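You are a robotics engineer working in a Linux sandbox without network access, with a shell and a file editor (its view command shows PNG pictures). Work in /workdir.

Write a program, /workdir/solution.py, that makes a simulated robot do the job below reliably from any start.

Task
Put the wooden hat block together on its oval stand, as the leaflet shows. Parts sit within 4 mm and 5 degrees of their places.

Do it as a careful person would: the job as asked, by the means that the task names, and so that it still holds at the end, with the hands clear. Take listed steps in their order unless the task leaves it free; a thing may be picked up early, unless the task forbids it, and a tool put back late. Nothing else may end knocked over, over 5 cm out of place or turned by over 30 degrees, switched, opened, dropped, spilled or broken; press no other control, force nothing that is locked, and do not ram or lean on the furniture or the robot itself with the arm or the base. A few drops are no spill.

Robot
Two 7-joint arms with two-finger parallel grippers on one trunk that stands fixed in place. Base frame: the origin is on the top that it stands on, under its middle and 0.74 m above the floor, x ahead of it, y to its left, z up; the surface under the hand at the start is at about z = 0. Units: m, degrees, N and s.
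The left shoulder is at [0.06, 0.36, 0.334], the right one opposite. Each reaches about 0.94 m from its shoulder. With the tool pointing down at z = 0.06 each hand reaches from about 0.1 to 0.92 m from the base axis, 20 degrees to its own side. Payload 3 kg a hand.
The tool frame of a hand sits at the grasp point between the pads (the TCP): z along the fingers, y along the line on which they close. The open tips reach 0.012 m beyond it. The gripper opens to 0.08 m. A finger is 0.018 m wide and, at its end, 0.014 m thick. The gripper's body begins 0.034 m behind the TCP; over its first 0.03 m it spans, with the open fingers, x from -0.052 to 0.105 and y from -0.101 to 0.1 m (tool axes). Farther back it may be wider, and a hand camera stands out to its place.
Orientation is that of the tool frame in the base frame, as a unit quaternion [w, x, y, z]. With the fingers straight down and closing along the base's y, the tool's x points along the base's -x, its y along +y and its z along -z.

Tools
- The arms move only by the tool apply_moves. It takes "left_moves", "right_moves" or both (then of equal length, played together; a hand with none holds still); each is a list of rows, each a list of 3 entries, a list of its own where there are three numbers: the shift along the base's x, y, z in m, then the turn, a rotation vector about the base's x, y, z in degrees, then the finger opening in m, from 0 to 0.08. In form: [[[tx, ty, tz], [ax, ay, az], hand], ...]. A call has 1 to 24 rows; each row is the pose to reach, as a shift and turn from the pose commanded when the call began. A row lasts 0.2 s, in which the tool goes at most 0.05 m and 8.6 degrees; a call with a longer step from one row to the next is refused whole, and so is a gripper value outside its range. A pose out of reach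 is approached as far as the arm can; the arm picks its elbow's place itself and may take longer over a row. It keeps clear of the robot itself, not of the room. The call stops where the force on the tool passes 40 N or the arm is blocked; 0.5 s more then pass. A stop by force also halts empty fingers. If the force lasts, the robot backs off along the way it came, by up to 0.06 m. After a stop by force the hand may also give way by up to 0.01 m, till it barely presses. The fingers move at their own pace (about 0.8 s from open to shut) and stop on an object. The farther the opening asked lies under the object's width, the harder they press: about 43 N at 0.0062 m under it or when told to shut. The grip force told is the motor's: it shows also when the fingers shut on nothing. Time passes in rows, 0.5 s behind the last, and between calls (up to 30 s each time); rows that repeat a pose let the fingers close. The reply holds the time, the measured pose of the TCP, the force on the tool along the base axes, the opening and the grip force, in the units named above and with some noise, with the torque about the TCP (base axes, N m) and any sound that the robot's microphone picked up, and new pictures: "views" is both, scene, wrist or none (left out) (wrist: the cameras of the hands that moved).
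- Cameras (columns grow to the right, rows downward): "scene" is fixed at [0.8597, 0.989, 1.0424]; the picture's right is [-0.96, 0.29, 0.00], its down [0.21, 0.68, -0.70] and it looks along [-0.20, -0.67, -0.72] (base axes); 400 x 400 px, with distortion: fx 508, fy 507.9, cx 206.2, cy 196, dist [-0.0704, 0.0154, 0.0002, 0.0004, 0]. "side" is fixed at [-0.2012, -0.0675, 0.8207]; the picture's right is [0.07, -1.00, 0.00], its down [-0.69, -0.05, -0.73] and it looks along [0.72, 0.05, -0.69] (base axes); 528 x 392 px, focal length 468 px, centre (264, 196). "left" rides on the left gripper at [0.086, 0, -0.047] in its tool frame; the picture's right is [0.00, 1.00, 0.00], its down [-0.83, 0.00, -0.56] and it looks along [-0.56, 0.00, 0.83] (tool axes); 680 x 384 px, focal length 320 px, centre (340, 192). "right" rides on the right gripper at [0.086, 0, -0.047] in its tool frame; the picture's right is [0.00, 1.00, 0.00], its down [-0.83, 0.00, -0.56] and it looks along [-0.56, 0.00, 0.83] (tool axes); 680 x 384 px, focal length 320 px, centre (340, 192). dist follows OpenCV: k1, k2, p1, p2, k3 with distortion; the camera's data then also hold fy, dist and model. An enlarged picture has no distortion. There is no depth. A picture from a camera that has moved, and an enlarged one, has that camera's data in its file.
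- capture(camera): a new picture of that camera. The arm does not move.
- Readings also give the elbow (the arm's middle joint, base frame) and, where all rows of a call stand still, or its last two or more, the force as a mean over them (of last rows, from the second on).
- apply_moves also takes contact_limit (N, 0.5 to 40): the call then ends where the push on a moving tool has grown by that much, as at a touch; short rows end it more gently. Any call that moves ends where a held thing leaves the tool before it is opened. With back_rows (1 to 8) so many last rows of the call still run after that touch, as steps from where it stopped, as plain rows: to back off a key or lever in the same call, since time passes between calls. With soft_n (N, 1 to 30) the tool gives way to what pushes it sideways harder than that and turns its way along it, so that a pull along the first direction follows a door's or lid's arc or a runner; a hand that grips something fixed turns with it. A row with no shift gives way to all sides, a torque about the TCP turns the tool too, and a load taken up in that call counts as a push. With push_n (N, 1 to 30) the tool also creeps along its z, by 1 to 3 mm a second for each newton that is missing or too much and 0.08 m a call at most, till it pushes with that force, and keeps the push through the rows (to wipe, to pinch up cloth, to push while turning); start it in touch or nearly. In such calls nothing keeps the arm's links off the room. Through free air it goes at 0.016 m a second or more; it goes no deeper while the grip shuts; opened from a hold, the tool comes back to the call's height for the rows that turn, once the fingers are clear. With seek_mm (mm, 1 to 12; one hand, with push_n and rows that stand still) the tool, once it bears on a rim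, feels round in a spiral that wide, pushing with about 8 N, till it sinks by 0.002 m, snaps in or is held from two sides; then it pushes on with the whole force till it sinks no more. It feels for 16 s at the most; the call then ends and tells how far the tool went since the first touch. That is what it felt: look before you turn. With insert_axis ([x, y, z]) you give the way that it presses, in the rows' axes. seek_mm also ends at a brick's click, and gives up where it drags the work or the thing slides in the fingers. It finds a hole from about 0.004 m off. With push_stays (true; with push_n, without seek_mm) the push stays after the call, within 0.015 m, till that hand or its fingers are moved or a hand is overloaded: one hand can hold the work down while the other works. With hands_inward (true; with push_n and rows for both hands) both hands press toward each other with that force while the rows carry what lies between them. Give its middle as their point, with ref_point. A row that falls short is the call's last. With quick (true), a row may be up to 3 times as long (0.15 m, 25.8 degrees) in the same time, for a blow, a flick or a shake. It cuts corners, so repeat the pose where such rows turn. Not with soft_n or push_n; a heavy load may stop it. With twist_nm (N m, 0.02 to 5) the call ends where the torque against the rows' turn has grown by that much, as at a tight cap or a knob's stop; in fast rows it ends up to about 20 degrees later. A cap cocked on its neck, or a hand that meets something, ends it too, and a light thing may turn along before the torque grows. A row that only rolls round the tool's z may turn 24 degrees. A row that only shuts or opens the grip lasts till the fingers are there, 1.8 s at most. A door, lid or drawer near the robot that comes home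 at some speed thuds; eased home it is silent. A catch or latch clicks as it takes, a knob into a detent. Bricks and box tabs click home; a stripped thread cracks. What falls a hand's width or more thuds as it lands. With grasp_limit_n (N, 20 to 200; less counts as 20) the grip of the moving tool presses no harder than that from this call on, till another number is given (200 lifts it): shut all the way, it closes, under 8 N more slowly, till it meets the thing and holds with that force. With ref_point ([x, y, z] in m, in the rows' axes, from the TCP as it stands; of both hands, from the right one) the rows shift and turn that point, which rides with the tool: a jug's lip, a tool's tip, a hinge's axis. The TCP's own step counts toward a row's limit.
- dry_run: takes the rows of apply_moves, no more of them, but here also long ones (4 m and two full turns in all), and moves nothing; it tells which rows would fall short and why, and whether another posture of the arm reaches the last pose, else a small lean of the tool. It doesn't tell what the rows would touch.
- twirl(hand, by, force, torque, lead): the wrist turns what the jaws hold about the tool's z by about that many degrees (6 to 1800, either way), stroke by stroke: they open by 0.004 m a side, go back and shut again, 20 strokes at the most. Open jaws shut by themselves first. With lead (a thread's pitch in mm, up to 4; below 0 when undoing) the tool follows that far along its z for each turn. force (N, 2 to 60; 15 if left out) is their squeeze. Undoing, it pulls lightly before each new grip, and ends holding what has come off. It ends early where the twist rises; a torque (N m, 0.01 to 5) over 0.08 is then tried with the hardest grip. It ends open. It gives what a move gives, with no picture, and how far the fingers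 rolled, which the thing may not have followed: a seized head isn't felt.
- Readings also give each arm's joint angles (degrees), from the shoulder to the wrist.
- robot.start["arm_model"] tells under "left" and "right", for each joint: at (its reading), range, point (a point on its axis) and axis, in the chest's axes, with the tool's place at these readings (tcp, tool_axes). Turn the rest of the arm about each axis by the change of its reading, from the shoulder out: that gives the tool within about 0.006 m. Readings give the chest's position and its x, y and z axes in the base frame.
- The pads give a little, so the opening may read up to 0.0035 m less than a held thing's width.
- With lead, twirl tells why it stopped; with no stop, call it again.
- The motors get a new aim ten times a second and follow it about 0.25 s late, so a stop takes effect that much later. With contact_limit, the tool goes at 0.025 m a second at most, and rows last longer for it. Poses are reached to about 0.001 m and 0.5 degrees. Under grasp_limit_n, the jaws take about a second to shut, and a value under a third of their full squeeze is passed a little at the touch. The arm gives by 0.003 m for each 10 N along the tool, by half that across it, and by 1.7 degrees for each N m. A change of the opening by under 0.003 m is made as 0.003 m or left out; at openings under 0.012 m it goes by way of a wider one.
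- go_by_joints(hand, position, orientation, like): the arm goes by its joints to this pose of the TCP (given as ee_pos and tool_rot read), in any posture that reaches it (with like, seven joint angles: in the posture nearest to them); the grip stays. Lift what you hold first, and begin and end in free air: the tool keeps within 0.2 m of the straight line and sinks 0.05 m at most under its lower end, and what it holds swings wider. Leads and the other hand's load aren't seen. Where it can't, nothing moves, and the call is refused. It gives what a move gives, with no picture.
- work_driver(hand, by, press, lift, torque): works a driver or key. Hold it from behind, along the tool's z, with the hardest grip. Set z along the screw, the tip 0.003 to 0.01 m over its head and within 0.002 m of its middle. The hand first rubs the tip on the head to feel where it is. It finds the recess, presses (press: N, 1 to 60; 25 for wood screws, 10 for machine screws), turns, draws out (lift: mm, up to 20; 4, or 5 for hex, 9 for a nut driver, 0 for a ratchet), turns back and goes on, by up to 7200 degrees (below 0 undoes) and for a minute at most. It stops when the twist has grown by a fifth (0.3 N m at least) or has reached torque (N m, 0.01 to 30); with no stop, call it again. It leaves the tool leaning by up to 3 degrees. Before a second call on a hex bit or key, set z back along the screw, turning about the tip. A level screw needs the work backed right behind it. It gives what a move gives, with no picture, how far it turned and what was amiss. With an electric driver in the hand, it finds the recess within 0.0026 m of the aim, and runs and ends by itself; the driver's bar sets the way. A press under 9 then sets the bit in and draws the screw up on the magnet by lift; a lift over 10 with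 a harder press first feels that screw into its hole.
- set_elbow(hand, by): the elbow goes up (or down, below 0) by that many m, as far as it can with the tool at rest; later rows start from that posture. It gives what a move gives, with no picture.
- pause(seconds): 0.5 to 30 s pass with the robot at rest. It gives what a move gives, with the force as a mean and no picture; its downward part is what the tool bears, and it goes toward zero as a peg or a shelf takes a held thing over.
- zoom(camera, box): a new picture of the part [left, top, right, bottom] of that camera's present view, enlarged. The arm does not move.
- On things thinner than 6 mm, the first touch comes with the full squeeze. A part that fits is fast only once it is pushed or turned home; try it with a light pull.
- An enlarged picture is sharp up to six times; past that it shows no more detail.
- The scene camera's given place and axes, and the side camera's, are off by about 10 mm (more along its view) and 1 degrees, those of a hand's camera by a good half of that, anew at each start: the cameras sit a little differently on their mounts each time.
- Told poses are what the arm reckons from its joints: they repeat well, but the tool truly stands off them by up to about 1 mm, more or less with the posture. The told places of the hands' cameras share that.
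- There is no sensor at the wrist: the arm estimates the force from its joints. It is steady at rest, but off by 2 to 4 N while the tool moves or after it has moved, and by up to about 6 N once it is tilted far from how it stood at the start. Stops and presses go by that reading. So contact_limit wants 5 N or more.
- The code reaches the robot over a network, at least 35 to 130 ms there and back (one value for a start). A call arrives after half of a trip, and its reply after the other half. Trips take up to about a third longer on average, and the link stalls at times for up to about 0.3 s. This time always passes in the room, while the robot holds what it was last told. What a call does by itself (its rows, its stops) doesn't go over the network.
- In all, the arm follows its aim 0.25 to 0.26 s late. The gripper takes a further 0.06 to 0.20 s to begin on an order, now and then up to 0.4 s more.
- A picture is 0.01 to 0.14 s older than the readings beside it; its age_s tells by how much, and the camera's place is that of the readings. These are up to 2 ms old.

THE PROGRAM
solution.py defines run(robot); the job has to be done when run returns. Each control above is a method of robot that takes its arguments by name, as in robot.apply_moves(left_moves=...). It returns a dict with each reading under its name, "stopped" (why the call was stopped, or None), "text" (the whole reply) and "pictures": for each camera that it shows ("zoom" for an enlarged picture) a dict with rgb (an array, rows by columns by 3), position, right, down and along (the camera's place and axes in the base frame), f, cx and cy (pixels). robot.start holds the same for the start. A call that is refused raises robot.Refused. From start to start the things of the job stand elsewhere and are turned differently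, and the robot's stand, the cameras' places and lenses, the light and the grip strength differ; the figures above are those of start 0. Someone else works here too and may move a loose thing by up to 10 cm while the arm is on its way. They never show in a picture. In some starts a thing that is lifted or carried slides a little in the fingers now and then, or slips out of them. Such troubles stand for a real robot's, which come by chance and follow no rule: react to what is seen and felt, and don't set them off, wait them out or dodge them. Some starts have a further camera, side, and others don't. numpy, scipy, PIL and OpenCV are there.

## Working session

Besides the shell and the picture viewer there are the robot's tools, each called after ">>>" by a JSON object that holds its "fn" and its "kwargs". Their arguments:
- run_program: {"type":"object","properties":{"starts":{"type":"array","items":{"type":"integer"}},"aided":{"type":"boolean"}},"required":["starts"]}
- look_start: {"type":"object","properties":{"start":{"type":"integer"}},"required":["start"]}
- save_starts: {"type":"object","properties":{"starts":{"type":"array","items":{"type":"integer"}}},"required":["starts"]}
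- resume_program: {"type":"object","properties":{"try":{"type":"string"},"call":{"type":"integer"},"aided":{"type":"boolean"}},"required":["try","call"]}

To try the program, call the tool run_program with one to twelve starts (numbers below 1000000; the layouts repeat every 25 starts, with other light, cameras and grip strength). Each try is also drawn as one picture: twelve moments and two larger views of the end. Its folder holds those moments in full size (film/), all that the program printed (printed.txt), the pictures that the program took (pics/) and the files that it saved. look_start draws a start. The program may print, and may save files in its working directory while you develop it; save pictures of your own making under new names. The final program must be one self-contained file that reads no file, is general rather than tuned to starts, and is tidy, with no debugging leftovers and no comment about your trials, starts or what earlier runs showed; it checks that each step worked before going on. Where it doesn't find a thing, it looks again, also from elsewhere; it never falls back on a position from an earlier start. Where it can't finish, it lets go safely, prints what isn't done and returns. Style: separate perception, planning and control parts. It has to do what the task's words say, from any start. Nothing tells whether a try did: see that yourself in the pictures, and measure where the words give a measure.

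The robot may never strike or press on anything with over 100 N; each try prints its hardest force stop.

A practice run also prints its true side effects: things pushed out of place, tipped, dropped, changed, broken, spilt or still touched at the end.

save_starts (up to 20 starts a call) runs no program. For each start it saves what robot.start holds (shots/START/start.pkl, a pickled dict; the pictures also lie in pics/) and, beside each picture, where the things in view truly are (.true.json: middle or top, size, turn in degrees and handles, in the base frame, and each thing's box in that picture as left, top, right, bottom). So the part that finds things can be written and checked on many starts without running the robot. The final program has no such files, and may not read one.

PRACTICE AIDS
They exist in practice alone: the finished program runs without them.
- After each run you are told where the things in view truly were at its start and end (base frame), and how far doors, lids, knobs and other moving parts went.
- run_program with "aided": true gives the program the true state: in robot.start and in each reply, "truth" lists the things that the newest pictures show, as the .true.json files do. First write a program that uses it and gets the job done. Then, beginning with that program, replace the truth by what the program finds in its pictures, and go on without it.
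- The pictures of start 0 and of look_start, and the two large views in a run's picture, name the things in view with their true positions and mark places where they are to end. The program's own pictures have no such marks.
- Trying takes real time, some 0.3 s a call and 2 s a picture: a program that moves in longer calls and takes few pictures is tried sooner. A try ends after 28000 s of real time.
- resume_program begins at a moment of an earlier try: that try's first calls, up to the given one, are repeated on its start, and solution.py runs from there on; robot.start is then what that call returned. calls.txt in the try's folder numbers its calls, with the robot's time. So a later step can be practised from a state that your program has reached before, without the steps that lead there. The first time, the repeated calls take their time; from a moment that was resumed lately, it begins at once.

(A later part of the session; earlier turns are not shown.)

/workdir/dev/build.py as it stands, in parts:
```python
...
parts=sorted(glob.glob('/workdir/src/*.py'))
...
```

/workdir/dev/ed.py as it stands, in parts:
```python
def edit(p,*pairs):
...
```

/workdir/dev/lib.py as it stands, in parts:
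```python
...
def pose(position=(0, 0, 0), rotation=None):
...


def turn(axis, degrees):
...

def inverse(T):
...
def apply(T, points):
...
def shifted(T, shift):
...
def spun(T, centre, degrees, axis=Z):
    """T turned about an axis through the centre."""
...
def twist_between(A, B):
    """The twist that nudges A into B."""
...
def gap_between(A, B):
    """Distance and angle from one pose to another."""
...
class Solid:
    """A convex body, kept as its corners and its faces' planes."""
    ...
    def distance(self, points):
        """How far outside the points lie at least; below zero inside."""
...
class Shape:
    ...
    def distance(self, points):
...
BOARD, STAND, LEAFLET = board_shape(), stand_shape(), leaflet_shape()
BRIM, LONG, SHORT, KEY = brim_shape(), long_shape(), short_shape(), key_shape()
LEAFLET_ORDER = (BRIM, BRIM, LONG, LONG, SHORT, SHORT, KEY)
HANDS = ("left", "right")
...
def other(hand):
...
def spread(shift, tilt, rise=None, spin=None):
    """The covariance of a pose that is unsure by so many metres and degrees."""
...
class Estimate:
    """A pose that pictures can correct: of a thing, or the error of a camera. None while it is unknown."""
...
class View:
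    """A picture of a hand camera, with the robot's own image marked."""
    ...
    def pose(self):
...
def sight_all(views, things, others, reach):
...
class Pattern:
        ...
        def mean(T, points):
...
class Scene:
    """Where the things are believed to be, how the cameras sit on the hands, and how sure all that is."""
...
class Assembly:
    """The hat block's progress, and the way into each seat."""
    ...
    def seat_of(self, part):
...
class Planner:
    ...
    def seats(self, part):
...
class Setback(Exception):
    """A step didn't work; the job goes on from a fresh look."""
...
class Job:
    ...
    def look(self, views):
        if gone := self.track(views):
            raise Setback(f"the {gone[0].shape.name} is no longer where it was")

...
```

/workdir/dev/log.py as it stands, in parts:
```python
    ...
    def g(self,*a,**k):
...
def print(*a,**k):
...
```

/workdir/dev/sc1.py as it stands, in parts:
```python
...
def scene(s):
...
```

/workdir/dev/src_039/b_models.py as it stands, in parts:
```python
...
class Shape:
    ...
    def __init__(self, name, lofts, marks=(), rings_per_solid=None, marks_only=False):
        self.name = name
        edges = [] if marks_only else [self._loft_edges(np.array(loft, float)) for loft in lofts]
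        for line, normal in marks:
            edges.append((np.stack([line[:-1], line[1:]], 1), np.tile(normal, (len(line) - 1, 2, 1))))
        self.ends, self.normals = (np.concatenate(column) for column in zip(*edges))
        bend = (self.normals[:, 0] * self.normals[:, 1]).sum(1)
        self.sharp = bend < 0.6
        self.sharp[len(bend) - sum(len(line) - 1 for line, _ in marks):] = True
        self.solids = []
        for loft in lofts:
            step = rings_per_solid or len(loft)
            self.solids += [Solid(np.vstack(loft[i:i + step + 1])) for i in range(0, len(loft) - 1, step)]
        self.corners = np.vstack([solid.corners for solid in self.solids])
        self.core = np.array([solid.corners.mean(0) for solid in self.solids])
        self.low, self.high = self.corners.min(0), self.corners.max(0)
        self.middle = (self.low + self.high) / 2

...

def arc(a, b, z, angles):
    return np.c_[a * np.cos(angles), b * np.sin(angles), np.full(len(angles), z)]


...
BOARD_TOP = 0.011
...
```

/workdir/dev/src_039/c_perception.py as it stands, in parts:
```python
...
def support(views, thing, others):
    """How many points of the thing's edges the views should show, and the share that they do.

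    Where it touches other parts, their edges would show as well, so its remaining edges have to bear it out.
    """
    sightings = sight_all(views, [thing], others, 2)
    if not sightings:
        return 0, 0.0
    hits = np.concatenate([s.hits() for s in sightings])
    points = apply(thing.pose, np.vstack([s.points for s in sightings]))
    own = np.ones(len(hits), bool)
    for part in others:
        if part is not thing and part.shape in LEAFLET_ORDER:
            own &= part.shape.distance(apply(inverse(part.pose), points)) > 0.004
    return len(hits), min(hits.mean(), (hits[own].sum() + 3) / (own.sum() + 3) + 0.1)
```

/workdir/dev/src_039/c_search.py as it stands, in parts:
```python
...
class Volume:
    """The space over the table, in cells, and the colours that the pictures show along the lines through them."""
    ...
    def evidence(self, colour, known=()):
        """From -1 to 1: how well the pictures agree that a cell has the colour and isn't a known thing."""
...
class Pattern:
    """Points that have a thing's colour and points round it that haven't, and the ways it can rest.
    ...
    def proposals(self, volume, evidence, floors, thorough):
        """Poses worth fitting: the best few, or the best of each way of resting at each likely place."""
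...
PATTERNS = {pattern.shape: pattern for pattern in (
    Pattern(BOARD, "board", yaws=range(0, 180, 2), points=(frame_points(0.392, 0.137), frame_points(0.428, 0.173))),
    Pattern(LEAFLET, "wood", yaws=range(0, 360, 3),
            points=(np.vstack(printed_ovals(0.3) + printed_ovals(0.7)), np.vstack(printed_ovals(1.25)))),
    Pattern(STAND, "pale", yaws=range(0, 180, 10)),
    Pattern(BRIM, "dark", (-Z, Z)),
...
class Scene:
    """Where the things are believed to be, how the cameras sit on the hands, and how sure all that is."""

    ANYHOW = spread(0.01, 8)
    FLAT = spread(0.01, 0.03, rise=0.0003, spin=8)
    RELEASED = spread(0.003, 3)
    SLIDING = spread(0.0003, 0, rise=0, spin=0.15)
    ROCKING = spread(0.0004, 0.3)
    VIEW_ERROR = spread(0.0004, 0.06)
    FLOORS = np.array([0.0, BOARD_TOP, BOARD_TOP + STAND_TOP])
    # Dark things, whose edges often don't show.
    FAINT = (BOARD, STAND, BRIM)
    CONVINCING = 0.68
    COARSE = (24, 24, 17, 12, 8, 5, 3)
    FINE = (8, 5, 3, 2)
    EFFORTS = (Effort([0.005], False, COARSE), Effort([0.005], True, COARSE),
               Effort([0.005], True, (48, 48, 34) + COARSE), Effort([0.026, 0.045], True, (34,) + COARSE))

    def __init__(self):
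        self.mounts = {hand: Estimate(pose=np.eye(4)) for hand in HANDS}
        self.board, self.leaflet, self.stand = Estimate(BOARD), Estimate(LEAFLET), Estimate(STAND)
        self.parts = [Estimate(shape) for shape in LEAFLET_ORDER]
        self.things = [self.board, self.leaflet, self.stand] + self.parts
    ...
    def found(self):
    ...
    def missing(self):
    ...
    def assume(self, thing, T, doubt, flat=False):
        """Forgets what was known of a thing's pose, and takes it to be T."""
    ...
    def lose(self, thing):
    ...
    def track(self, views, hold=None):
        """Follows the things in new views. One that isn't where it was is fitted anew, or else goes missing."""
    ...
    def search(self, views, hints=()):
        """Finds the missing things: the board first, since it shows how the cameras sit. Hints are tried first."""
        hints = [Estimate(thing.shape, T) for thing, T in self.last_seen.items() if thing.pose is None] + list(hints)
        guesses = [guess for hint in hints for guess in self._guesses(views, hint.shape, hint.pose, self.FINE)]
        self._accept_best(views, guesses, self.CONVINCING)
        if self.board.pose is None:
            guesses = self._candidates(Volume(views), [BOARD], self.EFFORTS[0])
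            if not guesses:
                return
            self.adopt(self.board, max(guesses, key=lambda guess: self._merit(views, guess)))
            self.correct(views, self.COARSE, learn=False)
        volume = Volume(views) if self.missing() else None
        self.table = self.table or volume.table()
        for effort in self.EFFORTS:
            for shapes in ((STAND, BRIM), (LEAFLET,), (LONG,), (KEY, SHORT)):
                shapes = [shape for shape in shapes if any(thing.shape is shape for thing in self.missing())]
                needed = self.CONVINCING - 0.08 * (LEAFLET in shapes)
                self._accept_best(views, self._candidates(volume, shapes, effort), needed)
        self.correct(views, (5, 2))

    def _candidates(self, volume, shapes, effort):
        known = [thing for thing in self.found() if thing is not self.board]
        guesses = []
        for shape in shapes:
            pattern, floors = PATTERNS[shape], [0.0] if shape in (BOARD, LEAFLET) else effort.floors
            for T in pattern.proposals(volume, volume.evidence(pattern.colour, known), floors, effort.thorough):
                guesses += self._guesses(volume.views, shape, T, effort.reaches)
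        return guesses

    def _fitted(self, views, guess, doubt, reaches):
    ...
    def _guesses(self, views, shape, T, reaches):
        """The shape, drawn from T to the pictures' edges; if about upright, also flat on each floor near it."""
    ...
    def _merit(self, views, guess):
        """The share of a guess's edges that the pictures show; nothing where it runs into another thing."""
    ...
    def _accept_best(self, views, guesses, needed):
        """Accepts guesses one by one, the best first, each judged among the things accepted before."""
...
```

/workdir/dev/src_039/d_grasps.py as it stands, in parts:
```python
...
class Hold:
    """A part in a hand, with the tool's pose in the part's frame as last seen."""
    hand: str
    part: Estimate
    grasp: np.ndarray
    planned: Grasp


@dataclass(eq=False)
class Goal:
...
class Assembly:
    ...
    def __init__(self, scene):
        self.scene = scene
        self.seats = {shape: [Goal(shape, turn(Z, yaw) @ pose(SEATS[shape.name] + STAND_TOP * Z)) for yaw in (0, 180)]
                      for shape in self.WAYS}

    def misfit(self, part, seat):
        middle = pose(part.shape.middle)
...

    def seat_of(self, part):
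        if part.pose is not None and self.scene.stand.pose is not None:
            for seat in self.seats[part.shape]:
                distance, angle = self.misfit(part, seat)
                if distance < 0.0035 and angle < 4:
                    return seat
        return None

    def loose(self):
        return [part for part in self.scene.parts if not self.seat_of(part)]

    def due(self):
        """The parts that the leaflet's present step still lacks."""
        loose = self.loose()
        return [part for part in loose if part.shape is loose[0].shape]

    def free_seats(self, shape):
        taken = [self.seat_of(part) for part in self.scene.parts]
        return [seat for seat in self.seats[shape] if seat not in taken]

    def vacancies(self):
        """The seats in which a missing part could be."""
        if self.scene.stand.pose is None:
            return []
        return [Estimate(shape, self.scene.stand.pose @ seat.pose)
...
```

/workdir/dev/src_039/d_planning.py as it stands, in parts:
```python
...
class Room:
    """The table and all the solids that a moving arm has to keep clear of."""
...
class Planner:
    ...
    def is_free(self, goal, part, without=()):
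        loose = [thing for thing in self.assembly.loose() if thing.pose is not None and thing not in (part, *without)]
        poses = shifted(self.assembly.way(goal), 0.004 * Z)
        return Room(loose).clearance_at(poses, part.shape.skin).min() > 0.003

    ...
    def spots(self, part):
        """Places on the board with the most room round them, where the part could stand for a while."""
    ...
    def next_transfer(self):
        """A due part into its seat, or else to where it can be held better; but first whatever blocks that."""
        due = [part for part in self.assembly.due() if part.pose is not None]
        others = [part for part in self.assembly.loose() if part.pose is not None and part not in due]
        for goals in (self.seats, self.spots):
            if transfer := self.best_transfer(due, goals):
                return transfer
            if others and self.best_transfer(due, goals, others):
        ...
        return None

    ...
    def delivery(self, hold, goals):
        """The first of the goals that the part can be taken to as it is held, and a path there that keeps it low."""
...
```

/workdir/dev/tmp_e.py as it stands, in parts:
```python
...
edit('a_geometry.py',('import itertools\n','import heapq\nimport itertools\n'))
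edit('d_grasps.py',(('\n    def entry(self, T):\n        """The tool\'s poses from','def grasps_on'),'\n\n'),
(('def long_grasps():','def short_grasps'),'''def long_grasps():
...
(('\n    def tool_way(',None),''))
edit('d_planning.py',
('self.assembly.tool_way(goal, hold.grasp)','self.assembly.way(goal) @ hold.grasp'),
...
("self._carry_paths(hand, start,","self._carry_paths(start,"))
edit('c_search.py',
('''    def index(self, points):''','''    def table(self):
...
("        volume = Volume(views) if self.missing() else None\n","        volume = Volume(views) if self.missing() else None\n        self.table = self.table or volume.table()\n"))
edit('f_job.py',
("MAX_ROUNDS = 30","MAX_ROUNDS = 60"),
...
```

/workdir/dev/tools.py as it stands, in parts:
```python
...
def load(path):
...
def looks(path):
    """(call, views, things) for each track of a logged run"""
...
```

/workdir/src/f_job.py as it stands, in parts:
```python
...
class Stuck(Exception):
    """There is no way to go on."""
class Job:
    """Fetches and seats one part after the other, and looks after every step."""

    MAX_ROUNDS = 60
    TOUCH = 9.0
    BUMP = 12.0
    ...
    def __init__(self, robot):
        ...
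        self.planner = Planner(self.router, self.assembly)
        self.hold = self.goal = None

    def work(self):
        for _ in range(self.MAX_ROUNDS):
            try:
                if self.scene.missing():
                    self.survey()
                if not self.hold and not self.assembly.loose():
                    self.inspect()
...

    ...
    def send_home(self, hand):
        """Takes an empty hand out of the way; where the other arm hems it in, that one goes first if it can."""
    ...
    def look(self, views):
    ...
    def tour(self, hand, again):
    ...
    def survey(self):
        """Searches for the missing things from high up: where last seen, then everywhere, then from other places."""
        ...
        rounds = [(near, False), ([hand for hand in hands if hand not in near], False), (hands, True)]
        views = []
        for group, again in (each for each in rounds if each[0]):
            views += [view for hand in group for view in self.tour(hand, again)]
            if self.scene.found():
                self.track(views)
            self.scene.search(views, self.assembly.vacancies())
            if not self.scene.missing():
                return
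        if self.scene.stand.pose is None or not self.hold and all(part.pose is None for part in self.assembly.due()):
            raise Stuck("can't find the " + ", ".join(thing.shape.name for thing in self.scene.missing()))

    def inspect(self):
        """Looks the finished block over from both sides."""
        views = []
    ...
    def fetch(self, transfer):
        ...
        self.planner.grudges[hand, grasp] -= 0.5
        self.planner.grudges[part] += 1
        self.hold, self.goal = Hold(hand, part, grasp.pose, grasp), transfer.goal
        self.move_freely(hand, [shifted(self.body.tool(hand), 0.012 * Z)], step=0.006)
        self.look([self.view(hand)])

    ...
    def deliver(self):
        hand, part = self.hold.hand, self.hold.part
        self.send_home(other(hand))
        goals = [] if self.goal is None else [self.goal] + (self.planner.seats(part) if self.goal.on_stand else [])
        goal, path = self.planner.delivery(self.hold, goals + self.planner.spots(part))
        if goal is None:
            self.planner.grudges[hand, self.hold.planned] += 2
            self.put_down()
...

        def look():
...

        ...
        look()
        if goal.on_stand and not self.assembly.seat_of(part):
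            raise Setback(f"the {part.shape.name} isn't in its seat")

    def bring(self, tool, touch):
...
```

```bash
cd /workdir/dev; export OMP_NUM_THREADS=1 OPENBLAS_NUM_THREADS=1; python - <<'E'
import glob,re
rows=[]
for f in sorted(sum([glob.glob(f'../runs/{r}_*/log.txt') for r in ('034','035','036','037','038','040')],[])):
    for i,l in enumerate(open(f)):
        if 'track' in l:
            for m in re.finditer(r'(?<!\*)(lo|sh|ke|br|st) (\d+) (\d+)%',l):
                if int(m[2])>(100 if m[1] in('br','st') else 40): rows.append((int(m[3]),m[1],int(m[2]),f.split('/')[2],i+1,l.split()[1]))
            for m in re.finditer(r'(\w\w) LOST',l): print('LOST',m[1],f.split('/')[2],i+1,end='; ')
print()
for k in ('lo','sh','ke','br','st'):
    r=sorted(x for x in rows if x[1]==k); print(k,len(r),[ (x[0],x[2],x[3],x[4],x[5]) for x in r[:7]])
E
```

```text
LOST br 035_start12 314; LOST br 036_start12 18; LOST br 036_start12 159; LOST br 036_start21 118; LOST lo 036_start21 118; LOST br 036_start23 42; LOST br 036_start23 137; LOST br 036_start24 50; LOST br 036_start24 64; LOST br 036_start24 85; LOST br 036_start24 219; LOST bo 038_start58 71; LOST br 038_start76 18; 
lo 1511 [(44, 48, '036_start23', 260, '1v'), (44, 91, '038_start36', 153, '1v'), (45, 42, '038_start36', 155, '1v'), (46, 91, '038_start35', 98, '2v'), (50, 50, '038_start58', 371, '1v'), (54, 67, '035_start18', 100, '2v'), (55, 50, '038_start41', 188, '2v')]
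sh 1541 [(44, 55, '038_start35', 136, '1v'), (49, 50, '036_start23', 260, '1v'), (51, 126, '040_start44', 266, '4v'), (51, 147, '038_start36', 259, '2v'), (52, 125, '038_start36', 213, '4v'), (53, 49, '037_start51', 69, '1v'), (53, 111, '038_start58', 443, '2v')]
ke 594 [(57, 138, '035_start12', 353, '1v'), (58, 88, '038_start36', 155, '1v'), (59, 52, '038_start32', 133, '2v'), (60, 54, '038_start32', 140, '1v'), (61, 47, '038_start32', 126, '2v'), (61, 49, '038_start32', 149, '2v'), (62, 64, '038_start58', 255, '1v')]
br 1710 [(38, 115, '040_start44', 53, '2v'), (39, 111, '038_start58', 394, '1v'), (40, 139, '038_start36', 179, '1v'), (42, 151, '036_start12', 135, '1v'), (43, 113, '037_start27', 138, '1v'), (44, 101, '036_start24', 244, '1v'), (44, 114, '035_start12', 312, '1v')]
st 945 [(47, 115, '036_start23', 137, '1v'), (54, 207, '036_start23', 158, '2v'), (56, 117, '038_start35', 142, '1v'), (57, 177, '036_start23', 160, '2v'), (58, 123, '035_start18', 143, '1v'), (58, 177, '036_start23', 162, '2v'), (60, 101, '040_start44', 40, '1v')]
```

```bash
cd /workdir/dev; export OMP_NUM_THREADS=1 OPENBLAS_NUM_THREADS=1; cat > t32.py <<'E'
from tools import *
import sys
def parts_of(views,thing,others):
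    S=sight_all(views,[thing],others,2)
    if not S: return None
    hits=np.concatenate([s.hits() for s in S]); P=apply(thing.pose,np.vstack([s.points for s in S])); own=np.ones(len(hits),bool); seam=np.zeros(len(hits),bool)
    for p in others:
        if p is not thing and p.shape in LEAFLET_ORDER:
            d=p.shape.distance(apply(inverse(p.pose),P)); own&=d>0.004
            if p.shape is not BRIM: seam|=d<0.004
    return len(hits),hits.mean(),own.sum(),(hits[own].sum()+3)/(own.sum()+3)+.1,(~seam).sum(),(hits[~seam].sum()+.5)/((~seam).sum()+1)
R=[]
for run in sys.argv[2:]:
    for call,mk,things in looks(run):
        st=[t for t in things if t.shape is STAND]
        if not st: continue
        sc=Scene(); sc.stand.pose=st[0].pose; A=Assembly(sc); seated={A.seat_of(t):t for t in things if t.shape in A.seats}; seated.pop(None,None)
        if sum(s.shape is LONG for s in seated)<1: continue
        vs=mk()
        for sh in (LONG,SHORT,KEY):
            for seat in A.seats[sh][:1 if sh is KEY else 2]:
                there=seated.get(seat) or (sh is KEY and seated.get(A.seats[KEY][1]))
                t=there or Estimate(sh,st[0].pose@seat.pose)
                if not there:
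                    if any(x.shape is sh and gap_between(x.pose,t.pose)[0]<.05 for x in things): continue
                r=parts_of(vs,t,things)
                if r and r[0]>40: R.append((run,call,sh.name[:2],bool(there),len(vs),*r))
pickle.dump(R,open(sys.argv[1],'wb'))
E
(python t32.py /tmp/a.pk 040_start44 038_start36 038_start35 036_start23 038_start41 &  python t32.py /tmp/b.pk 038_start58 037_start51 036_start21 038_start34 037_start28 ; wait); python - <<'E'
import pickle,numpy as np
R=pickle.load(open('/tmp/a.pk','rb'))+pickle.load(open('/tmp/b.pk','rb'))
for k in ('lo','sh','ke'):
  for there in (True,False):
    M=np.array([r[4:] for r in R if r[2]==k and r[3]==there],float); P=[0,1,5,50] if there else [50,90,97,100]
    now=np.minimum(M[:,2],M[:,4]); new=np.minimum(M[:,6],M[:,4])
    print(k,there,len(M),'now',np.percentile(now,P).round(2),'noseam',np.percentile(new,P).round(2),'own',np.percentile(M[:,4],P).round(2))
    m=M[:,0]>3
    print('    surveys',m.sum(),np.percentile(now[m],P).round(2) if m.any() else '',np.percentile(new[m],P).round(2) if m.any() else '')
E
```

```text
lo True 348 now [0.44 0.48 0.65 0.89] noseam [0.44 0.5  0.73 0.93] own [0.53 0.63 0.84 1.04]
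    surveys 60 [0.68 0.71 0.76 0.88] [0.76 0.79 0.82 0.91]
lo False 51 now [0.15 0.25 0.32 0.63] noseam [0.15 0.25 0.33 0.63] own [0.25 0.36 0.46 0.74]
    surveys 28 [0.16 0.16 0.25 0.63] [0.16 0.16 0.25 0.63]
sh True 148 now [0.44 0.5  0.55 0.77] noseam [0.5  0.63 0.72 0.94] own [0.74 0.76 0.84 1.07]
    surveys 14 [0.51 0.51 0.52 0.63] [0.62 0.62 0.63 0.93]
sh False 233 now [0.23 0.37 0.48 0.83] noseam [0.11 0.22 0.37 0.5 ] own [0.26 0.38 0.52 1.1 ]
    surveys 74 [0.24 0.32 0.33 0.35] [0.15 0.22 0.23 0.3 ]
ke True 18 now [0.72 0.72 0.73 0.8 ] noseam [0.8  0.81 0.82 0.89] own [0.92 0.92 0.93 1.01]
    surveys 0  
ke False 164 now [0.2  0.34 0.71 0.93] noseam [0.09 0.23 0.5  0.5 ] own [0.22 0.38 1.1  1.1 ]
    surveys 44 [0.2  0.23 0.32 0.34] [0.1  0.12 0.18 0.18]
```

```bash
cd /workdir/dev; export OMP_NUM_THREADS=1 OPENBLAS_NUM_THREADS=1; python - <<'E'
from ed import edit
edit('c_perception.py',
('''    Where it touches other parts, their edges would show as well, so its remaining edges have to bear it out.
''','''    A joint with a part of the same wood hardly shows, and doesn't count. One with the other wood would show without
    the thing as well, so its remaining edges have to bear it out.
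'''),
('''    own = np.ones(len(hits), bool)
''','''    own, counted = np.ones((2, len(hits)), bool)
'''),
('''            own &= part.shape.distance(apply(inverse(part.pose), points)) > 0.004
    return len(hits), min(hits.mean(), (hits[own].sum() + 3) / (own.sum() + 3) + 0.1)
''','''            apart = part.shape.distance(apply(inverse(part.pose), points)) > 0.004
            own &= apart
            counted &= apart | ((part.shape is BRIM) != (thing.shape is BRIM))
    count = counted.sum()
    return count, min(hits[counted].sum() / max(count, 1), (hits[own].sum() + 3) / (own.sum() + 3) + 0.1)
'''))
edit('d_grasps.py',
('''    planned: Grasp

''','''    planned: Grasp
    tries: int = 0

'''),
('''                      for shape in self.WAYS}
''','''                      for shape in self.WAYS}
        self.confirmed = set()
'''),
('''    def seat_of(self, part):
        if part.pose is not None and self.scene.stand.pose is not None:
            for seat in self.seats[part.shape]:
                distance, angle = self.misfit(part, seat)
                if distance < 0.0035 and angle < 4:
                    return seat
        return None

    def loose(self):
        return [part for part in self.scene.parts if not self.seat_of(part)]
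''','''    def seat_of(self, part):
        """The seat that a part is in. A confirmed one has to be clearly out, since looks from afar are less sharp."""
        if part.pose is not None and self.scene.stand.pose is not None:
            leeway = 1.7 if part in self.confirmed else 1
            for seat in self.seats[part.shape]:
                distance, angle = self.misfit(part, seat)
                if distance < 0.0035 * leeway and angle < 4 * leeway:
                    return seat
        return None

    def confirm(self):
        """Notes the parts that a close look has just shown in their seats."""
        self.confirmed = {part for part in self.scene.parts if self.seat_of(part)}

    def loose(self):
        return [part for part in self.scene.parts if not self.seat_of(part)]

    def movable(self):
        """The found parts that may be taken: the loose ones, and any that are in their seats ahead of their turn."""
        loose = self.loose()
        return [part for i, part in enumerate(self.scene.parts) if part.pose is not None
                and (part in loose or any(earlier in loose for earlier in self.scene.parts[:i]
                                          if earlier.shape is not part.shape))]
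'''))
edit('d_planning.py',
('''        loose = [thing for thing in self.assembly.loose() if thing.pose is not None and thing not in (part, *without)]
''','''        others = [thing for thing in self.assembly.movable() if thing not in (part, *without)]
'''),
("return Room(loose).clearance_at","return Room(others).clearance_at"),
("others = [part for part in self.assembly.loose() if part.pose is not None and part not in due]","others = [part for part in self.assembly.movable() if part not in due]"))
edit('f_job.py',
('''    MAX_ROUNDS = 60
''','''    MAX_ROUNDS = 90
    TRIES_PER_GOAL = 3
'''),
('''        self.planner.grudges[part] += 1
''','''        self.planner.grudges[part] += 1
        self.assembly.confirmed.discard(part)
'''),
('''        hand, part = self.hold.hand, self.hold.part
        self.send_home(other(hand))
        goals = [] if self.goal is None else [self.goal] + (self.planner.seats(part) if self.goal.on_stand else [])
        goal, path = self.planner.delivery(self.hold, goals + self.planner.spots(part))
        if goal is None:
''','''        """Takes the held part to its goal; if that keeps failing, to a free spot; at the worst, sets it down."""
        hand, part = self.hold.hand, self.hold.part
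        self.send_home(other(hand))
        self.hold.tries += 1
        goals = []
        if self.goal and self.hold.tries <= self.TRIES_PER_GOAL:
            goals = [self.goal] + (self.planner.seats(part) if self.goal.on_stand else [])
        goal, path = self.planner.delivery(self.hold, goals + self.planner.spots(part))
        if goal is None or self.hold.tries > 2 * self.TRIES_PER_GOAL:
'''),
('''        look()
        if goal.on_stand and not self.assembly.seat_of(part):
''','''        look()
        self.assembly.confirm()
        if goal.on_stand and not self.assembly.seat_of(part):
'''),
('''        self.goal = None
        raise Setback(f"the {shape.name} won't go in")
''','''        self.goal = None
        self.assembly.confirmed.clear()
        raise Setback(f"the {shape.name} won't go in")
'''))
E
python build.py rec.py log.py; awk 'length>120' ../src/*.py; python t30.py | head -6; tail -3 ../runs/040_start44/calls.txt; tail -12 ../runs/039_start42/calls.txt
```

```text
before br 0.0 0.0 443 0.62|br 0.0 0.0 205 0.51|lo 0.0 0.0 142 0.40|lo 0.0 0.0 115 0.46|sh 0.0 0.0 55 0.17|sh 0.0 0.0 43 0.57|
track  br 1.0 0.1 447 0.69|br 1.9 0.2 205 0.67|lo 2.4 0.1 140 0.92|lo 2.7 0.4 118 0.79|sh 2.6 0.2 59 0.61|sh 1.3 0.0 47 0.83|
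search br 1.0 0.1 449 0.68|br 1.8 0.2 203 0.68|lo 2.3 0.1 141 0.91|lo 2.8 0.5 120 0.80|sh 2.5 0.2 57 0.60|sh 1.3 0.1 45 0.84|
278    br 0.8 0.1 34 0.94|br 1.7 0.1 115 0.81|lo 2.0 0.1 107 0.90|lo 3.1 0.1 86 0.98|sh 2.2 0.3 23 0.99|sh 1.4 0.3 42 0.84|
280    br 0.9 0.1 30 0.99|br 1.8 0.1 130 0.82|lo 2.0 0.2 70 0.92|lo 3.0 0.1 103 0.99|sh 2.1 0.3 33 0.96|sh 1.3 0.4 27 0.79|

295 561.1 s apply_moves
296 563.8 s go_by_joints
297 566.7 s go_by_joints
191 332.3 s apply_moves
192 334.3 s apply_moves
193 334.3 s capture
194 334.4 s zoom
195 337.3 s go_by_joints
196 340.3 s go_by_joints
197 342.9 s go_by_joints
198 342.9 s zoom
199 345.4 s go_by_joints
200 348.0 s go_by_joints
201 348.1 s zoom
202 350.6 s go_by_joints
```

>>> {"fn": "resume_program", "kwargs": {"try": "039_start42", "call": 202}}

```text
start 42: the program ran to its end; ended at 443 s after 36 calls; force stops 0; side effects: none; picture: runs/041_start42/film.png
truly, at the start (base frame, m): oval block stand middle [0.536, -0.034, 0.03], turned -5.0 degrees; brim half middle [0.496, -0.241, 0.026], turned -94.0 degrees; brim half middle [0.487, -0.366, 0.026], turned -94.0 degrees; long crown piece middle [0.327, 0.119, 0.052], turned -108.0 degrees; long crown piece middle [0.514, 0.243, 0.063], turned 84.0 degrees; short crown piece middle [0.648, 0.156, 0.063], turned -118.0 degrees; short crown piece middle [0.619, 0.235, 0.063], turned 83.0 degrees; key piece middle [0.638, 0.349, 0.073], turned 69.0 degrees; hat board middle [0.51, -0.033, 0.006], turned 86.0 degrees; leaflet middle [0.166, -0.034, 0.133], turned 90.0 degrees
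truly, at the end (base frame, m): oval block stand middle [0.536, -0.035, 0.03], turned -5.0 degrees; brim half middle [0.47, -0.029, 0.042], turned 175.0 degrees; brim half middle [0.603, -0.04, 0.042], turned -5.0 degrees; long crown piece middle [0.532, -0.085, 0.079], turned 175.0 degrees; long crown piece middle [0.541, 0.016, 0.079], turned -5.0 degrees; short crown piece middle [0.473, -0.029, 0.079], turned 175.0 degrees; short crown piece middle [0.6, -0.04, 0.079], turned -5.0 degrees; key piece middle [0.536, -0.035, 0.089], turned -5.0 degrees
Not done: can't find the stand, brim half, brim half, long crown piece, long crown piece, short crown piece, short crown piece, key piece. Not in place: brim half, brim half, long crown piece, long crown piece, short crown piece, short crown piece, key piece
```

>>> {"fn": "resume_program", "kwargs": {"try": "039_start44", "call": 239}}

```text
start 44: the program ran to its end; ended at 561 s after 36 calls; force stops 0; side effects: none; picture: runs/042_start44/film.png
truly, at the start (base frame, m): oval block stand middle [0.532, 0.07, 0.03], turned 91.0 degrees; brim half middle [0.535, -0.139, 0.026], turned -89.0 degrees; brim half middle [0.536, -0.265, 0.026], turned -89.0 degrees; long crown piece middle [0.393, 0.331, 0.063], turned 42.0 degrees; long crown piece middle [0.514, 0.345, 0.063], turned 89.0 degrees; short crown piece middle [0.648, 0.274, 0.063], turned -61.0 degrees; short crown piece middle [0.646, 0.357, 0.063], turned -101.0 degrees; key piece middle [0.586, 0.56, 0.025], turned -35.0 degrees; hat board middle [0.532, 0.07, 0.006], turned 91.0 degrees
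truly, at the end (base frame, m): oval block stand middle [0.533, 0.07, 0.03], turned 91.0 degrees; brim half middle [0.534, 0.003, 0.042], turned -89.0 degrees; brim half middle [0.532, 0.137, 0.042], turned 91.0 degrees; long crown piece middle [0.484, 0.068, 0.079], turned 90.0 degrees; long crown piece middle [0.584, 0.07, 0.079], turned -90.0 degrees; short crown piece middle [0.534, 0.006, 0.079], turned -90.0 degrees; short crown piece middle [0.534, 0.133, 0.079], turned 90.0 degrees; key piece middle [0.604, 0.449, 0.036], turned -54.0 degrees; yellow scrap tray middle [0.48, -0.655, 0.013], turned 90.0 degrees
Not done: can't find the stand, brim half, brim half, long crown piece, long crown piece, short crown piece, short crown piece. Not in place: brim half, brim half, long crown piece, long crown piece, short crown piece, short crown piece, key piece
```

>>> {"fn": "resume_program", "kwargs": {"try": "039_start44", "call": 296}}

```text
start 44: the program ran to its end; ended at 671 s after 37 calls; force stops 0; side effects: none; picture: runs/043_start44/film.png
truly, at the start (base frame, m): oval block stand middle [0.532, 0.07, 0.03], turned 91.0 degrees; brim half middle [0.535, -0.139, 0.026], turned -89.0 degrees; brim half middle [0.536, -0.265, 0.026], turned -89.0 degrees; long crown piece middle [0.393, 0.331, 0.063], turned 42.0 degrees; long crown piece middle [0.514, 0.345, 0.063], turned 89.0 degrees; short crown piece middle [0.648, 0.274, 0.063], turned -61.0 degrees; short crown piece middle [0.646, 0.357, 0.063], turned -101.0 degrees; key piece middle [0.586, 0.56, 0.025], turned -35.0 degrees; hat board middle [0.532, 0.07, 0.006], turned 91.0 degrees
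truly, at the end (base frame, m): oval block stand middle [0.533, 0.07, 0.03], turned 91.0 degrees; brim half middle [0.534, 0.003, 0.042], turned -90.0 degrees; brim half middle [0.533, 0.137, 0.042], turned 91.0 degrees; long crown piece middle [0.495, -0.24, 0.063], turned -2.0 degrees; long crown piece middle [0.593, 0.084, 0.077], turned -71.0 degrees; short crown piece middle [0.533, 0.001, 0.08], turned -112.0 degrees; short crown piece middle [0.512, 0.089, 0.081], turned 86.0 degrees; key piece middle [0.604, 0.449, 0.036], turned -54.0 degrees; yellow scrap tray middle [0.48, -0.655, 0.013], turned 90.0 degrees
Not done: can't find the stand, brim half, brim half, long crown piece, short crown piece. Not in place: brim half, brim half, long crown piece, long crown piece, short crown piece, short crown piece, key piece
```

```bash
cd /workdir/runs; for f in */printed.txt; do g=$(grep -n "no longer\|has moved\|have moved" $f | sed 's/Setback: the //; s/ is no longer where it was/ gone/; s/crown piece//' | tr '\n' ';'); [ -n "$g" ] && echo "${f%/*}: $g"; done | cut -c1-150; grep -l "st LOST" */log.txt; cd ../dev;  python - <<'E'
import glob,pickle,numpy as np
for f in sorted(glob.glob('../runs/0[1-4]*/rec.pkl')):
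    import re
    L=open(f.replace('rec.pkl','log.txt')).read() if glob.glob(f.replace('rec.pkl','log.txt')) else ''
    m=[float(x) for x in re.findall(r'\|st \d+ \d+% ([\d.]+)',L)+re.findall(r's st \d+ \d+% ([\d.]+)',L)]
    if m and max(m)>4: print(f,max(m))
E
```

```text
015_start0: 1:brim half gone;
015_start4: 1:brim half gone;
015_start9: 1:brim half gone;
016_start0: 1:key piece gone;
016_start13: 1:short  gone;
016_start14: 1:brim half gone;
016_start18: 1:brim half gone;2:brim half gone;3:stand gone;
019_start9: 1:brim half gone;2:brim half gone;3:brim half gone;
022_start12: 2:brim half gone;
035_start12: 4:brim half gone;
036_start12: 1:brim half gone;2:brim half gone;
036_start21: 1:brim half gone;
036_start23: 1:brim half gone;2:brim half gone;
036_start24: 1:brim half gone;2:brim half gone;3:brim half gone;4:brim half gone;
038_start58: 1:board gone;
038_start76: 1:brim half gone;
039_start43: 1:brim half gone;
016_start18/log.txt
../runs/037_start30/rec.pkl 19.9
```

```bash
cd /workdir/dev; export OMP_NUM_THREADS=1 OPENBLAS_NUM_THREADS=1; grep -n "st [0-9]* [0-9]*% 19.9" ../runs/037_start30/log.txt | cut -c1-250; python - <<'E'
from tools import *
for f in sorted(glob.glob('../runs/0[1-4]*/rec.pkl')):
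    if f.split('/')[2]<'019': continue
    D=pickle.load(open(f,'rb'))
    if not D.get('notes'): continue
    grips=[i+1 for i,(n,kw,r) in enumerate(D['log']) if n=='apply_moves' and any(kw.get(h+'_moves',[[0,0,1]])[-1][2]==0 for h in HANDS)]
    last={}; o=[]
    for call,n,poses,mounts,errs in D['notes']:
        for k,T in enumerate(poses):
            if T is None: continue
            if k in last:
                c0,T0=last[k]; d,a=gap_between(T0,T)
                if d>.012 and (k<3 or not any(c0-1<=g<=call for g in grips)): o.append((call,(BOARD,LEAFLET,STAND,*LEAFLET_ORDER)[k].name[:2],round(d*1e3),round(a)))
            last[k]=(call,T)
    if o: print(f.split('/')[2],o[:8])
E
```

```text
18:  track 1v 0.5s bo 89 94% 0.4 0.1|st 118 87% 19.9 2.4|br 90 68% 0.4 0.0|br 325 78% 0.2 0.0|
036_start12 [(37, 'br', 68, 9)]
036_start16 [(191, 'le', 12, 10)]
036_start23 [(62, 'br', 65, 4)]
036_start8 [(121, 'le', 13, 2)]
037_start30 [(24, 'st', 20, 2), (32, 'st', 16, 2)]
037_start51 [(269, 'le', 19, 2)]
038_start58 [(94, 'bo', 17, 0), (257, 'bo', 16, 0)]
038_start76 [(37, 'br', 83, 0)]
```

```bash
cd /workdir/dev; export OMP_NUM_THREADS=1 OPENBLAS_NUM_THREADS=1; rm -rf src_041; cp -r ../src src_041; python - <<'E'
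from ed import edit
edit('b_models.py',
('''        self.corners = np.vstack([solid.corners for solid in self.solids])
''','''        self._measure()

    def _measure(self):
        self.corners = np.vstack([solid.corners for solid in self.solids])
'''),
('''def arc(a, b, z, angles):
''','''class Group(Shape):
    """Shapes that are taken as one, each at its pose."""

    def __init__(self, members):
        self.ends = np.concatenate([apply(T, shape.ends) for shape, T in members])
        self.normals = np.concatenate([shape.normals @ T[:3, :3].T for shape, T in members])
        self.sharp = np.concatenate([shape.sharp for shape, _ in members])
        self.solids = [Solid(apply(T, solid.corners)) for shape, T in members for solid in shape.solids]
        self._measure()


def arc(a, b, z, angles):
'''))
edit('c_search.py',
('''    def _candidates(self, volume, shapes, effort):
        known = [thing for thing in self.found() if thing is not self.board]
        guesses = []
        for shape in shapes:
            pattern, floors = PATTERNS[shape], [0.0] if shape in (BOARD, LEAFLET) else effort.floors
            for T in pattern.proposals(volume, volume.evidence(pattern.colour, known), floors, effort.thorough):
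                guesses += self._guesses(volume.views, shape, T, effort.reaches)
        return guesses
''','''    def search_block(self, views, load):
        """Finds the stand as one thing with the parts that hide it, given their poses on it; then checks each."""
        members = {self.stand: np.eye(4), **load}
        for thing in members:
            thing.pose = None
        block = Group([(thing.shape, T) for thing, T in members.items()])
        guesses = self._guesses(views, block, self.last_seen[self.stand], self.COARSE)
        if max(self._merit(views, guess) for guess in guesses) < self.CONVINCING:
            pattern = Pattern(block, "wood", twins=range(0, 360, 30))
            guesses += self._candidates(Volume(views), [pattern], self.EFFORTS[0])
        best = max(guesses, key=lambda guess: self._merit(views, guess))
        if self._merit(views, best) > self.CONVINCING - 0.15:
            for thing, T in members.items():
                self.assume(thing, best.pose @ T, self.SEATED, flat=True)
            self.track(views)

    def _candidates(self, volume, patterns, effort):
        known = [thing for thing in self.found() if thing is not self.board]
        guesses = []
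        for pattern in patterns:
            floors = [0.0] if pattern.shape in (BOARD, LEAFLET) else effort.floors
            for T in pattern.proposals(volume, volume.evidence(pattern.colour, known), floors, effort.thorough):
                guesses += self._guesses(volume.views, pattern.shape, T, effort.reaches)
        return guesses
'''),
("guesses = self._candidates(Volume(views), [BOARD], self.EFFORTS[0])","guesses = self._candidates(Volume(views), [PATTERNS[BOARD]], self.EFFORTS[0])"),
('''                shapes = [shape for shape in shapes if any(thing.shape is shape for thing in self.missing())]
''','''                patterns = [PATTERNS[shape] for shape in shapes if shape in [thing.shape for thing in self.missing()]]
'''),
("self._accept_best(views, self._candidates(volume, shapes, effort), needed)","self._accept_best(views, self._candidates(volume, patterns, effort), needed)"),
('''    RELEASED = spread(0.003, 3)
''','''    RELEASED = spread(0.003, 3)
    SEATED = spread(0.001, 0.03, rise=0.0003, spin=1)
'''))
E
python build.py; cat > t33.py <<'E'
from tools import *
from PIL import Image
import sys
run,truth,n=sys.argv[1],eval(sys.argv[2]),int(sys.argv[3])
D,shots=load(f'../runs/{run}/rec.pkl'); sc=Scene(); A=Assembly(sc)
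vs=[View(x['pic'],sc.mounts[x['cam']],x['clouds']) for x in shots[:8]]
sc.EFFORTS=Scene.EFFORTS[:1]; sc.search(vs); print([t.shape.name for t in sc.found()])
for p in sc.parts: p.pose=None
ld={p:A.seats[p.shape][i%2].pose for i,p in enumerate(sc.parts[:n])}
T0=pose([*truth[:2],BOARD_TOP])@turn(Z,truth[2]); m=sc._merit
for off,yaw,use in (((0,0,0),0,vs[:4]),((.012,.005,0),4,vs[:4]),((.05,-.07,0),25,vs[:4]),((-.03,.09,0),-40,vs)):
    sc.last_seen[sc.stand]=shifted(T0@turn(Z,yaw),off); ms=[]
    sc._merit=lambda v,g:(ms.append(round(m(v,g),2)) if isinstance(g.shape,Group) else 0) or m(v,g)
    t=time.time(); sc.search_block(use,ld)
    print(run,off,f'{time.time()-t:.0f}s',sorted(set(ms))[::-1][:5],sc.stand.pose is not None and np.round(twist_between(T0,sc.stand.pose)*[1e3,1e3,1e3,57,57,57],1),[bool(A.seat_of(p)) if p.pose is not None else None for p in ld],flush=True)
E
(python t33.py 041_start42 "(.536,-.035,-5)" 7; python t33.py 043_start44 "(.533,.07,90.6)" 6 )& (python t33.py 042_start44 "(.533,.07,90.6)" 6;  python t33.py 043_start44 "(.533,.07,90.6)" 2); wait
```

```text
['board', 'leaflet']
041_start42 (0, 0, 0) 1s [np.float64(0.82)] [ 0.   0.7  0.7 -0.   0.   0.4] [True, True, True, True, True, True, True]
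041_start42 (0.012, 0.005, 0) 1s [np.float64(0.84)] [ 0.1  0.7  0.6 -0.   0.   0.3] [True, True, True, True, True, True, True]
['board', 'leaflet', 'key piece']
042_start44 (0, 0, 0) 5s [np.float64(0.65), np.float64(0.64), np.float64(0.26), np.float64(0.23), np.float64(0.2)] [ 0.1  1.1  0.9 -0.   0.  -0.7] [True, True, True, True, True, True]
042_start44 (0.012, 0.005, 0) 5s [np.float64(0.66), np.float64(0.26), np.float64(0.25), np.float64(0.23), np.float64(0.21)] [  0.2   1.    0.7   0.    0.  178.8] [True, True, True, True, True, True]
041_start42 (0.05, -0.07, 0) 12s [np.float64(0.84), np.float64(0.83), np.float64(0.34), np.float64(0.3), np.float64(0.28)] [   0.1    0.7    0.6   -0.    -0.  -178.6] [True, True, True, True, True, True, True]
042_start44 (0.05, -0.07, 0) 5s [np.float64(0.66), np.float64(0.26), np.float64(0.25), np.float64(0.22), np.float64(0.21)] [  0.3   1.    0.7   0.    0.  178.8] [True, True, True, True, True, True]
042_start44 (-0.03, 0.09, 0) 10s [np.float64(0.65), np.float64(0.3), np.float64(0.27), np.float64(0.25), np.float64(0.24)] [  0.4   0.2   0.5   0.   -0.  179. ] [True, True, True, True, True, True]
['board', 'leaflet', 'long crown piece', 'key piece']
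043_start44 (0, 0, 0) 2s [np.float64(0.5), np.float64(0.27), np.float64(0.22), np.float64(0.18), 0.0] False [None, None]
043_start44 (0.012, 0.005, 0) 2s [np.float64(0.5), np.float64(0.49), np.float64(0.27), np.float64(0.22), np.float64(0.18)] False [None, None]
043_start44 (0.05, -0.07, 0) 2s [np.float64(0.5), np.float64(0.27), np.float64(0.22), np.float64(0.18), 0.0] False [None, None]
043_start44 (-0.03, 0.09, 0) 5s [np.float64(0.31), np.float64(0.3), np.float64(0.23), np.float64(0.22), np.float64(0.21)] False [None, None]
041_start42 (-0.03, 0.09, 0) 29s [np.float64(0.81), np.float64(0.74), np.float64(0.54), np.float64(0.37), np.float64(0.36)] [ 0.   0.2  0.2 -0.  -0.   0.4] [True, True, True, True, True, True, True]
['board', 'leaflet', 'long crown piece', 'key piece']
043_start44 (0, 0, 0) 4s [np.float64(0.43), np.float64(0.41), np.float64(0.33), np.float64(0.24), np.float64(0.23)] False [None, None, None, None, None, None]
043_start44 (0.012, 0.005, 0) 4s [np.float64(0.43), np.float64(0.41), np.float64(0.33), np.float64(0.26), np.float64(0.24)] False [None, None, None, None, None, None]
043_start44 (0.05, -0.07, 0) 4s [np.float64(0.41), np.float64(0.33), np.float64(0.24), np.float64(0.23), np.float64(0.2)] False [None, None, None, None, None, None]
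043_start44 (-0.03, 0.09, 0) 9s [np.float64(0.27), np.float64(0.26), np.float64(0.25), np.float64(0.24), np.float64(0.23)] False [None, None, None, None, None, None]
```

```bash
cd /workdir/dev; export OMP_NUM_THREADS=1 OPENBLAS_NUM_THREADS=1; python - <<'E'
from ed import edit
edit('c_search.py',
('''        """Finds the stand as one thing with the parts that hide it, given their poses on it; then checks each."""
        members = {self.stand: np.eye(4), **load}
        for thing in members:
            thing.pose = None
        block = Group([(thing.shape, T) for thing, T in members.items()])
        guesses = self._guesses(views, block, self.last_seen[self.stand], self.COARSE)
''','''        """Seeks the stand as one thing with the parts that hide it, given their poses on it; tells if it was found."""
        members = {self.stand: np.eye(4), **load}
        block = Group([(thing.shape, T) for thing, T in members.items()])
        beliefs = {thing: thing.pose for thing in members if thing.pose is not None}
        for thing in beliefs:
            self.lose(thing)
        guesses = self._guesses(views, block, self.last_seen[self.stand], self.COARSE)
'''),
('''        if self._merit(views, best) > self.CONVINCING - 0.15:
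            for thing, T in members.items():
                self.assume(thing, best.pose @ T, self.SEATED, flat=True)
            self.track(views)
''','''        if self._merit(views, best) < self.LIKELY:
            for thing, T in beliefs.items():
                thing.pose = T
            return False
        for thing, T in members.items():
            self.assume(thing, best.pose @ T, self.SEATED, flat=True)
        return True
'''),
('''    CONVINCING = 0.68
''','''    CONVINCING = 0.68
    LIKELY = 0.42
'''))
edit('d_grasps.py',
("self.confirmed = set()","self.confirmed = {}"),
('''        """Notes the parts that a close look has just shown in their seats."""
        self.confirmed = {part for part in self.scene.parts if self.seat_of(part)}
''','''        """Notes the parts that have just been seen in their seats, with their poses on the stand."""
        self.confirmed = {part: seat.pose for part in self.scene.parts if (seat := self.seat_of(part))}

    def is_upset(self):
        return not all(map(self.seat_of, self.confirmed))
'''))
edit('f_job.py',
("self.assembly.confirmed.discard(part)","self.assembly.confirmed.pop(part, None)"),
('''                if self.scene.missing():
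                    self.survey()
''','''                if self.scene.missing() or self.assembly.is_upset():
                    self.survey()
'''),
('''        views = []
        for group, again in (each for each in rounds if each[0]):
            views += [view for hand in group for view in self.tour(hand, again)]
            if self.scene.found():
''','''        views, upset = [], self.assembly.is_upset()
        for group, again in (each for each in rounds if each[0]):
            views += [view for hand in group for view in self.tour(hand, again)]
            upset = upset and not self.scene.search_block(views, self.assembly.confirmed)
            if self.scene.found():
'''),
('''            if not self.scene.missing():
                return
        if self.scene.stand.pose is None or not self.hold and all(part.pose is None for part in self.assembly.due()):
            raise Stuck("can't find the " + ", ".join(thing.shape.name for thing in self.scene.missing()))
''','''            if not self.scene.missing():
                break
        self.assembly.confirm()
        due = self.assembly.due()
        if self.scene.stand.pose is None or not self.hold and due and all(part.pose is None for part in due):
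            raise Stuck("can't find the " + ", ".join(thing.shape.name for thing in self.scene.missing()))
'''))
E
grep -n "def work" -A22 ../src/f_job.py; awk 'length>120' ../src/*.py
cat > hook1.py <<'E'
# dev only: corrupt the belief once or twice to exercise the recoveries
_dl0=Job.deliver; _done=set()
def _dlv(self):
    _dl0(self); n=len(self.assembly.confirmed)
    if n==3 and 3 not in _done:
        _done.add(3); c=self.scene.stand.pose[:3,3].copy()
        for t in (self.scene.stand,*self.assembly.confirmed): t.pose=shifted(spun(t.pose,c,20),(0.01,-0.05,0))
        print('HOOK block belief shifted')
    if n==6 and 6 not in _done:
        _done.add(6); p=self.scene.parts[2]; self.assembly.confirmed.pop(p); self._force=p
        so=Assembly.seat_of
        def seat_of(a,part): return None if part is self._force else so(a,part)
        Assembly.seat_of=seat_of; print('HOOK long piece declared unseated')
Job.deliver=_dlv
_f0=Job.fetch
def _ft(self,tr):
    _f0(self,tr)
    if tr.part is getattr(self,'_force',None): self._force=None
Job.fetch=_ft
E
python build.py rec.py log.py hook1.py
```

```text
35:    def work(self):
36-        for _ in range(self.MAX_ROUNDS):
37-            try:
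38-                if self.scene.missing() or self.assembly.is_upset():
39-                    self.survey()
40-                if not self.hold and not self.assembly.loose():
41-                    self.inspect()
42-                    if not self.assembly.loose():
43-                        return
44-                    continue
45-                if self.hold:
46-                    self.deliver()
47-                elif transfer := self.planner.next_transfer():
48-                    self.fetch(transfer)
49-                else:
50-                    self.push(*self.next_push())
51-            except Setback as setback:
52-                print(f"Setback: {setback}")
53-                self.withdraw()
54-        raise Stuck("too many setbacks")
55-
56-    # Moving
57-
```

>>> {"fn": "run_program", "kwargs": {"starts": [42]}}

```text
start 42: the program ran to its end; ended at 361 s after 173 calls; force stops 0; side effects: none; picture: runs/044_start42/film.png
truly, at the start (base frame, m): oval block stand middle [0.536, -0.034, 0.03], turned -5.0 degrees; brim half middle [0.496, -0.241, 0.026], turned -94.0 degrees; brim half middle [0.487, -0.366, 0.026], turned -94.0 degrees; long crown piece middle [0.327, 0.119, 0.052], turned -108.0 degrees; long crown piece middle [0.514, 0.243, 0.063], turned 84.0 degrees; short crown piece middle [0.648, 0.156, 0.063], turned -118.0 degrees; short crown piece middle [0.619, 0.235, 0.063], turned 83.0 degrees; key piece middle [0.638, 0.349, 0.073], turned 69.0 degrees; hat board middle [0.51, -0.033, 0.006], turned 86.0 degrees; leaflet middle [0.166, -0.034, 0.133], turned 90.0 degrees
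truly, at the end (base frame, m): oval block stand middle [0.585, -0.097, 0.03], turned 27.0 degrees; brim half middle [0.525, -0.127, 0.042], turned -153.0 degrees; brim half middle [0.645, -0.066, 0.042], turned 27.0 degrees; long crown piece middle [0.622, -0.123, 0.079], turned -131.0 degrees; long crown piece middle [0.54, -0.089, 0.099], turned 178.0 degrees; short crown piece middle [0.648, 0.156, 0.063], turned -118.0 degrees; short crown piece middle [0.619, 0.235, 0.063], turned 83.0 degrees; key piece middle [0.638, 0.349, 0.073], turned 69.0 degrees
Setback: the brim half is no longer where it was
HOOK block belief shifted
Setback: the stand is no longer where it was
Setback: the stand is no longer where it was
Not done: can't find the stand, brim half, brim half, long crown piece. Not in place: brim half, brim half, long crown piece, long crown piece, short crown piece, short crown piece, key piece
```

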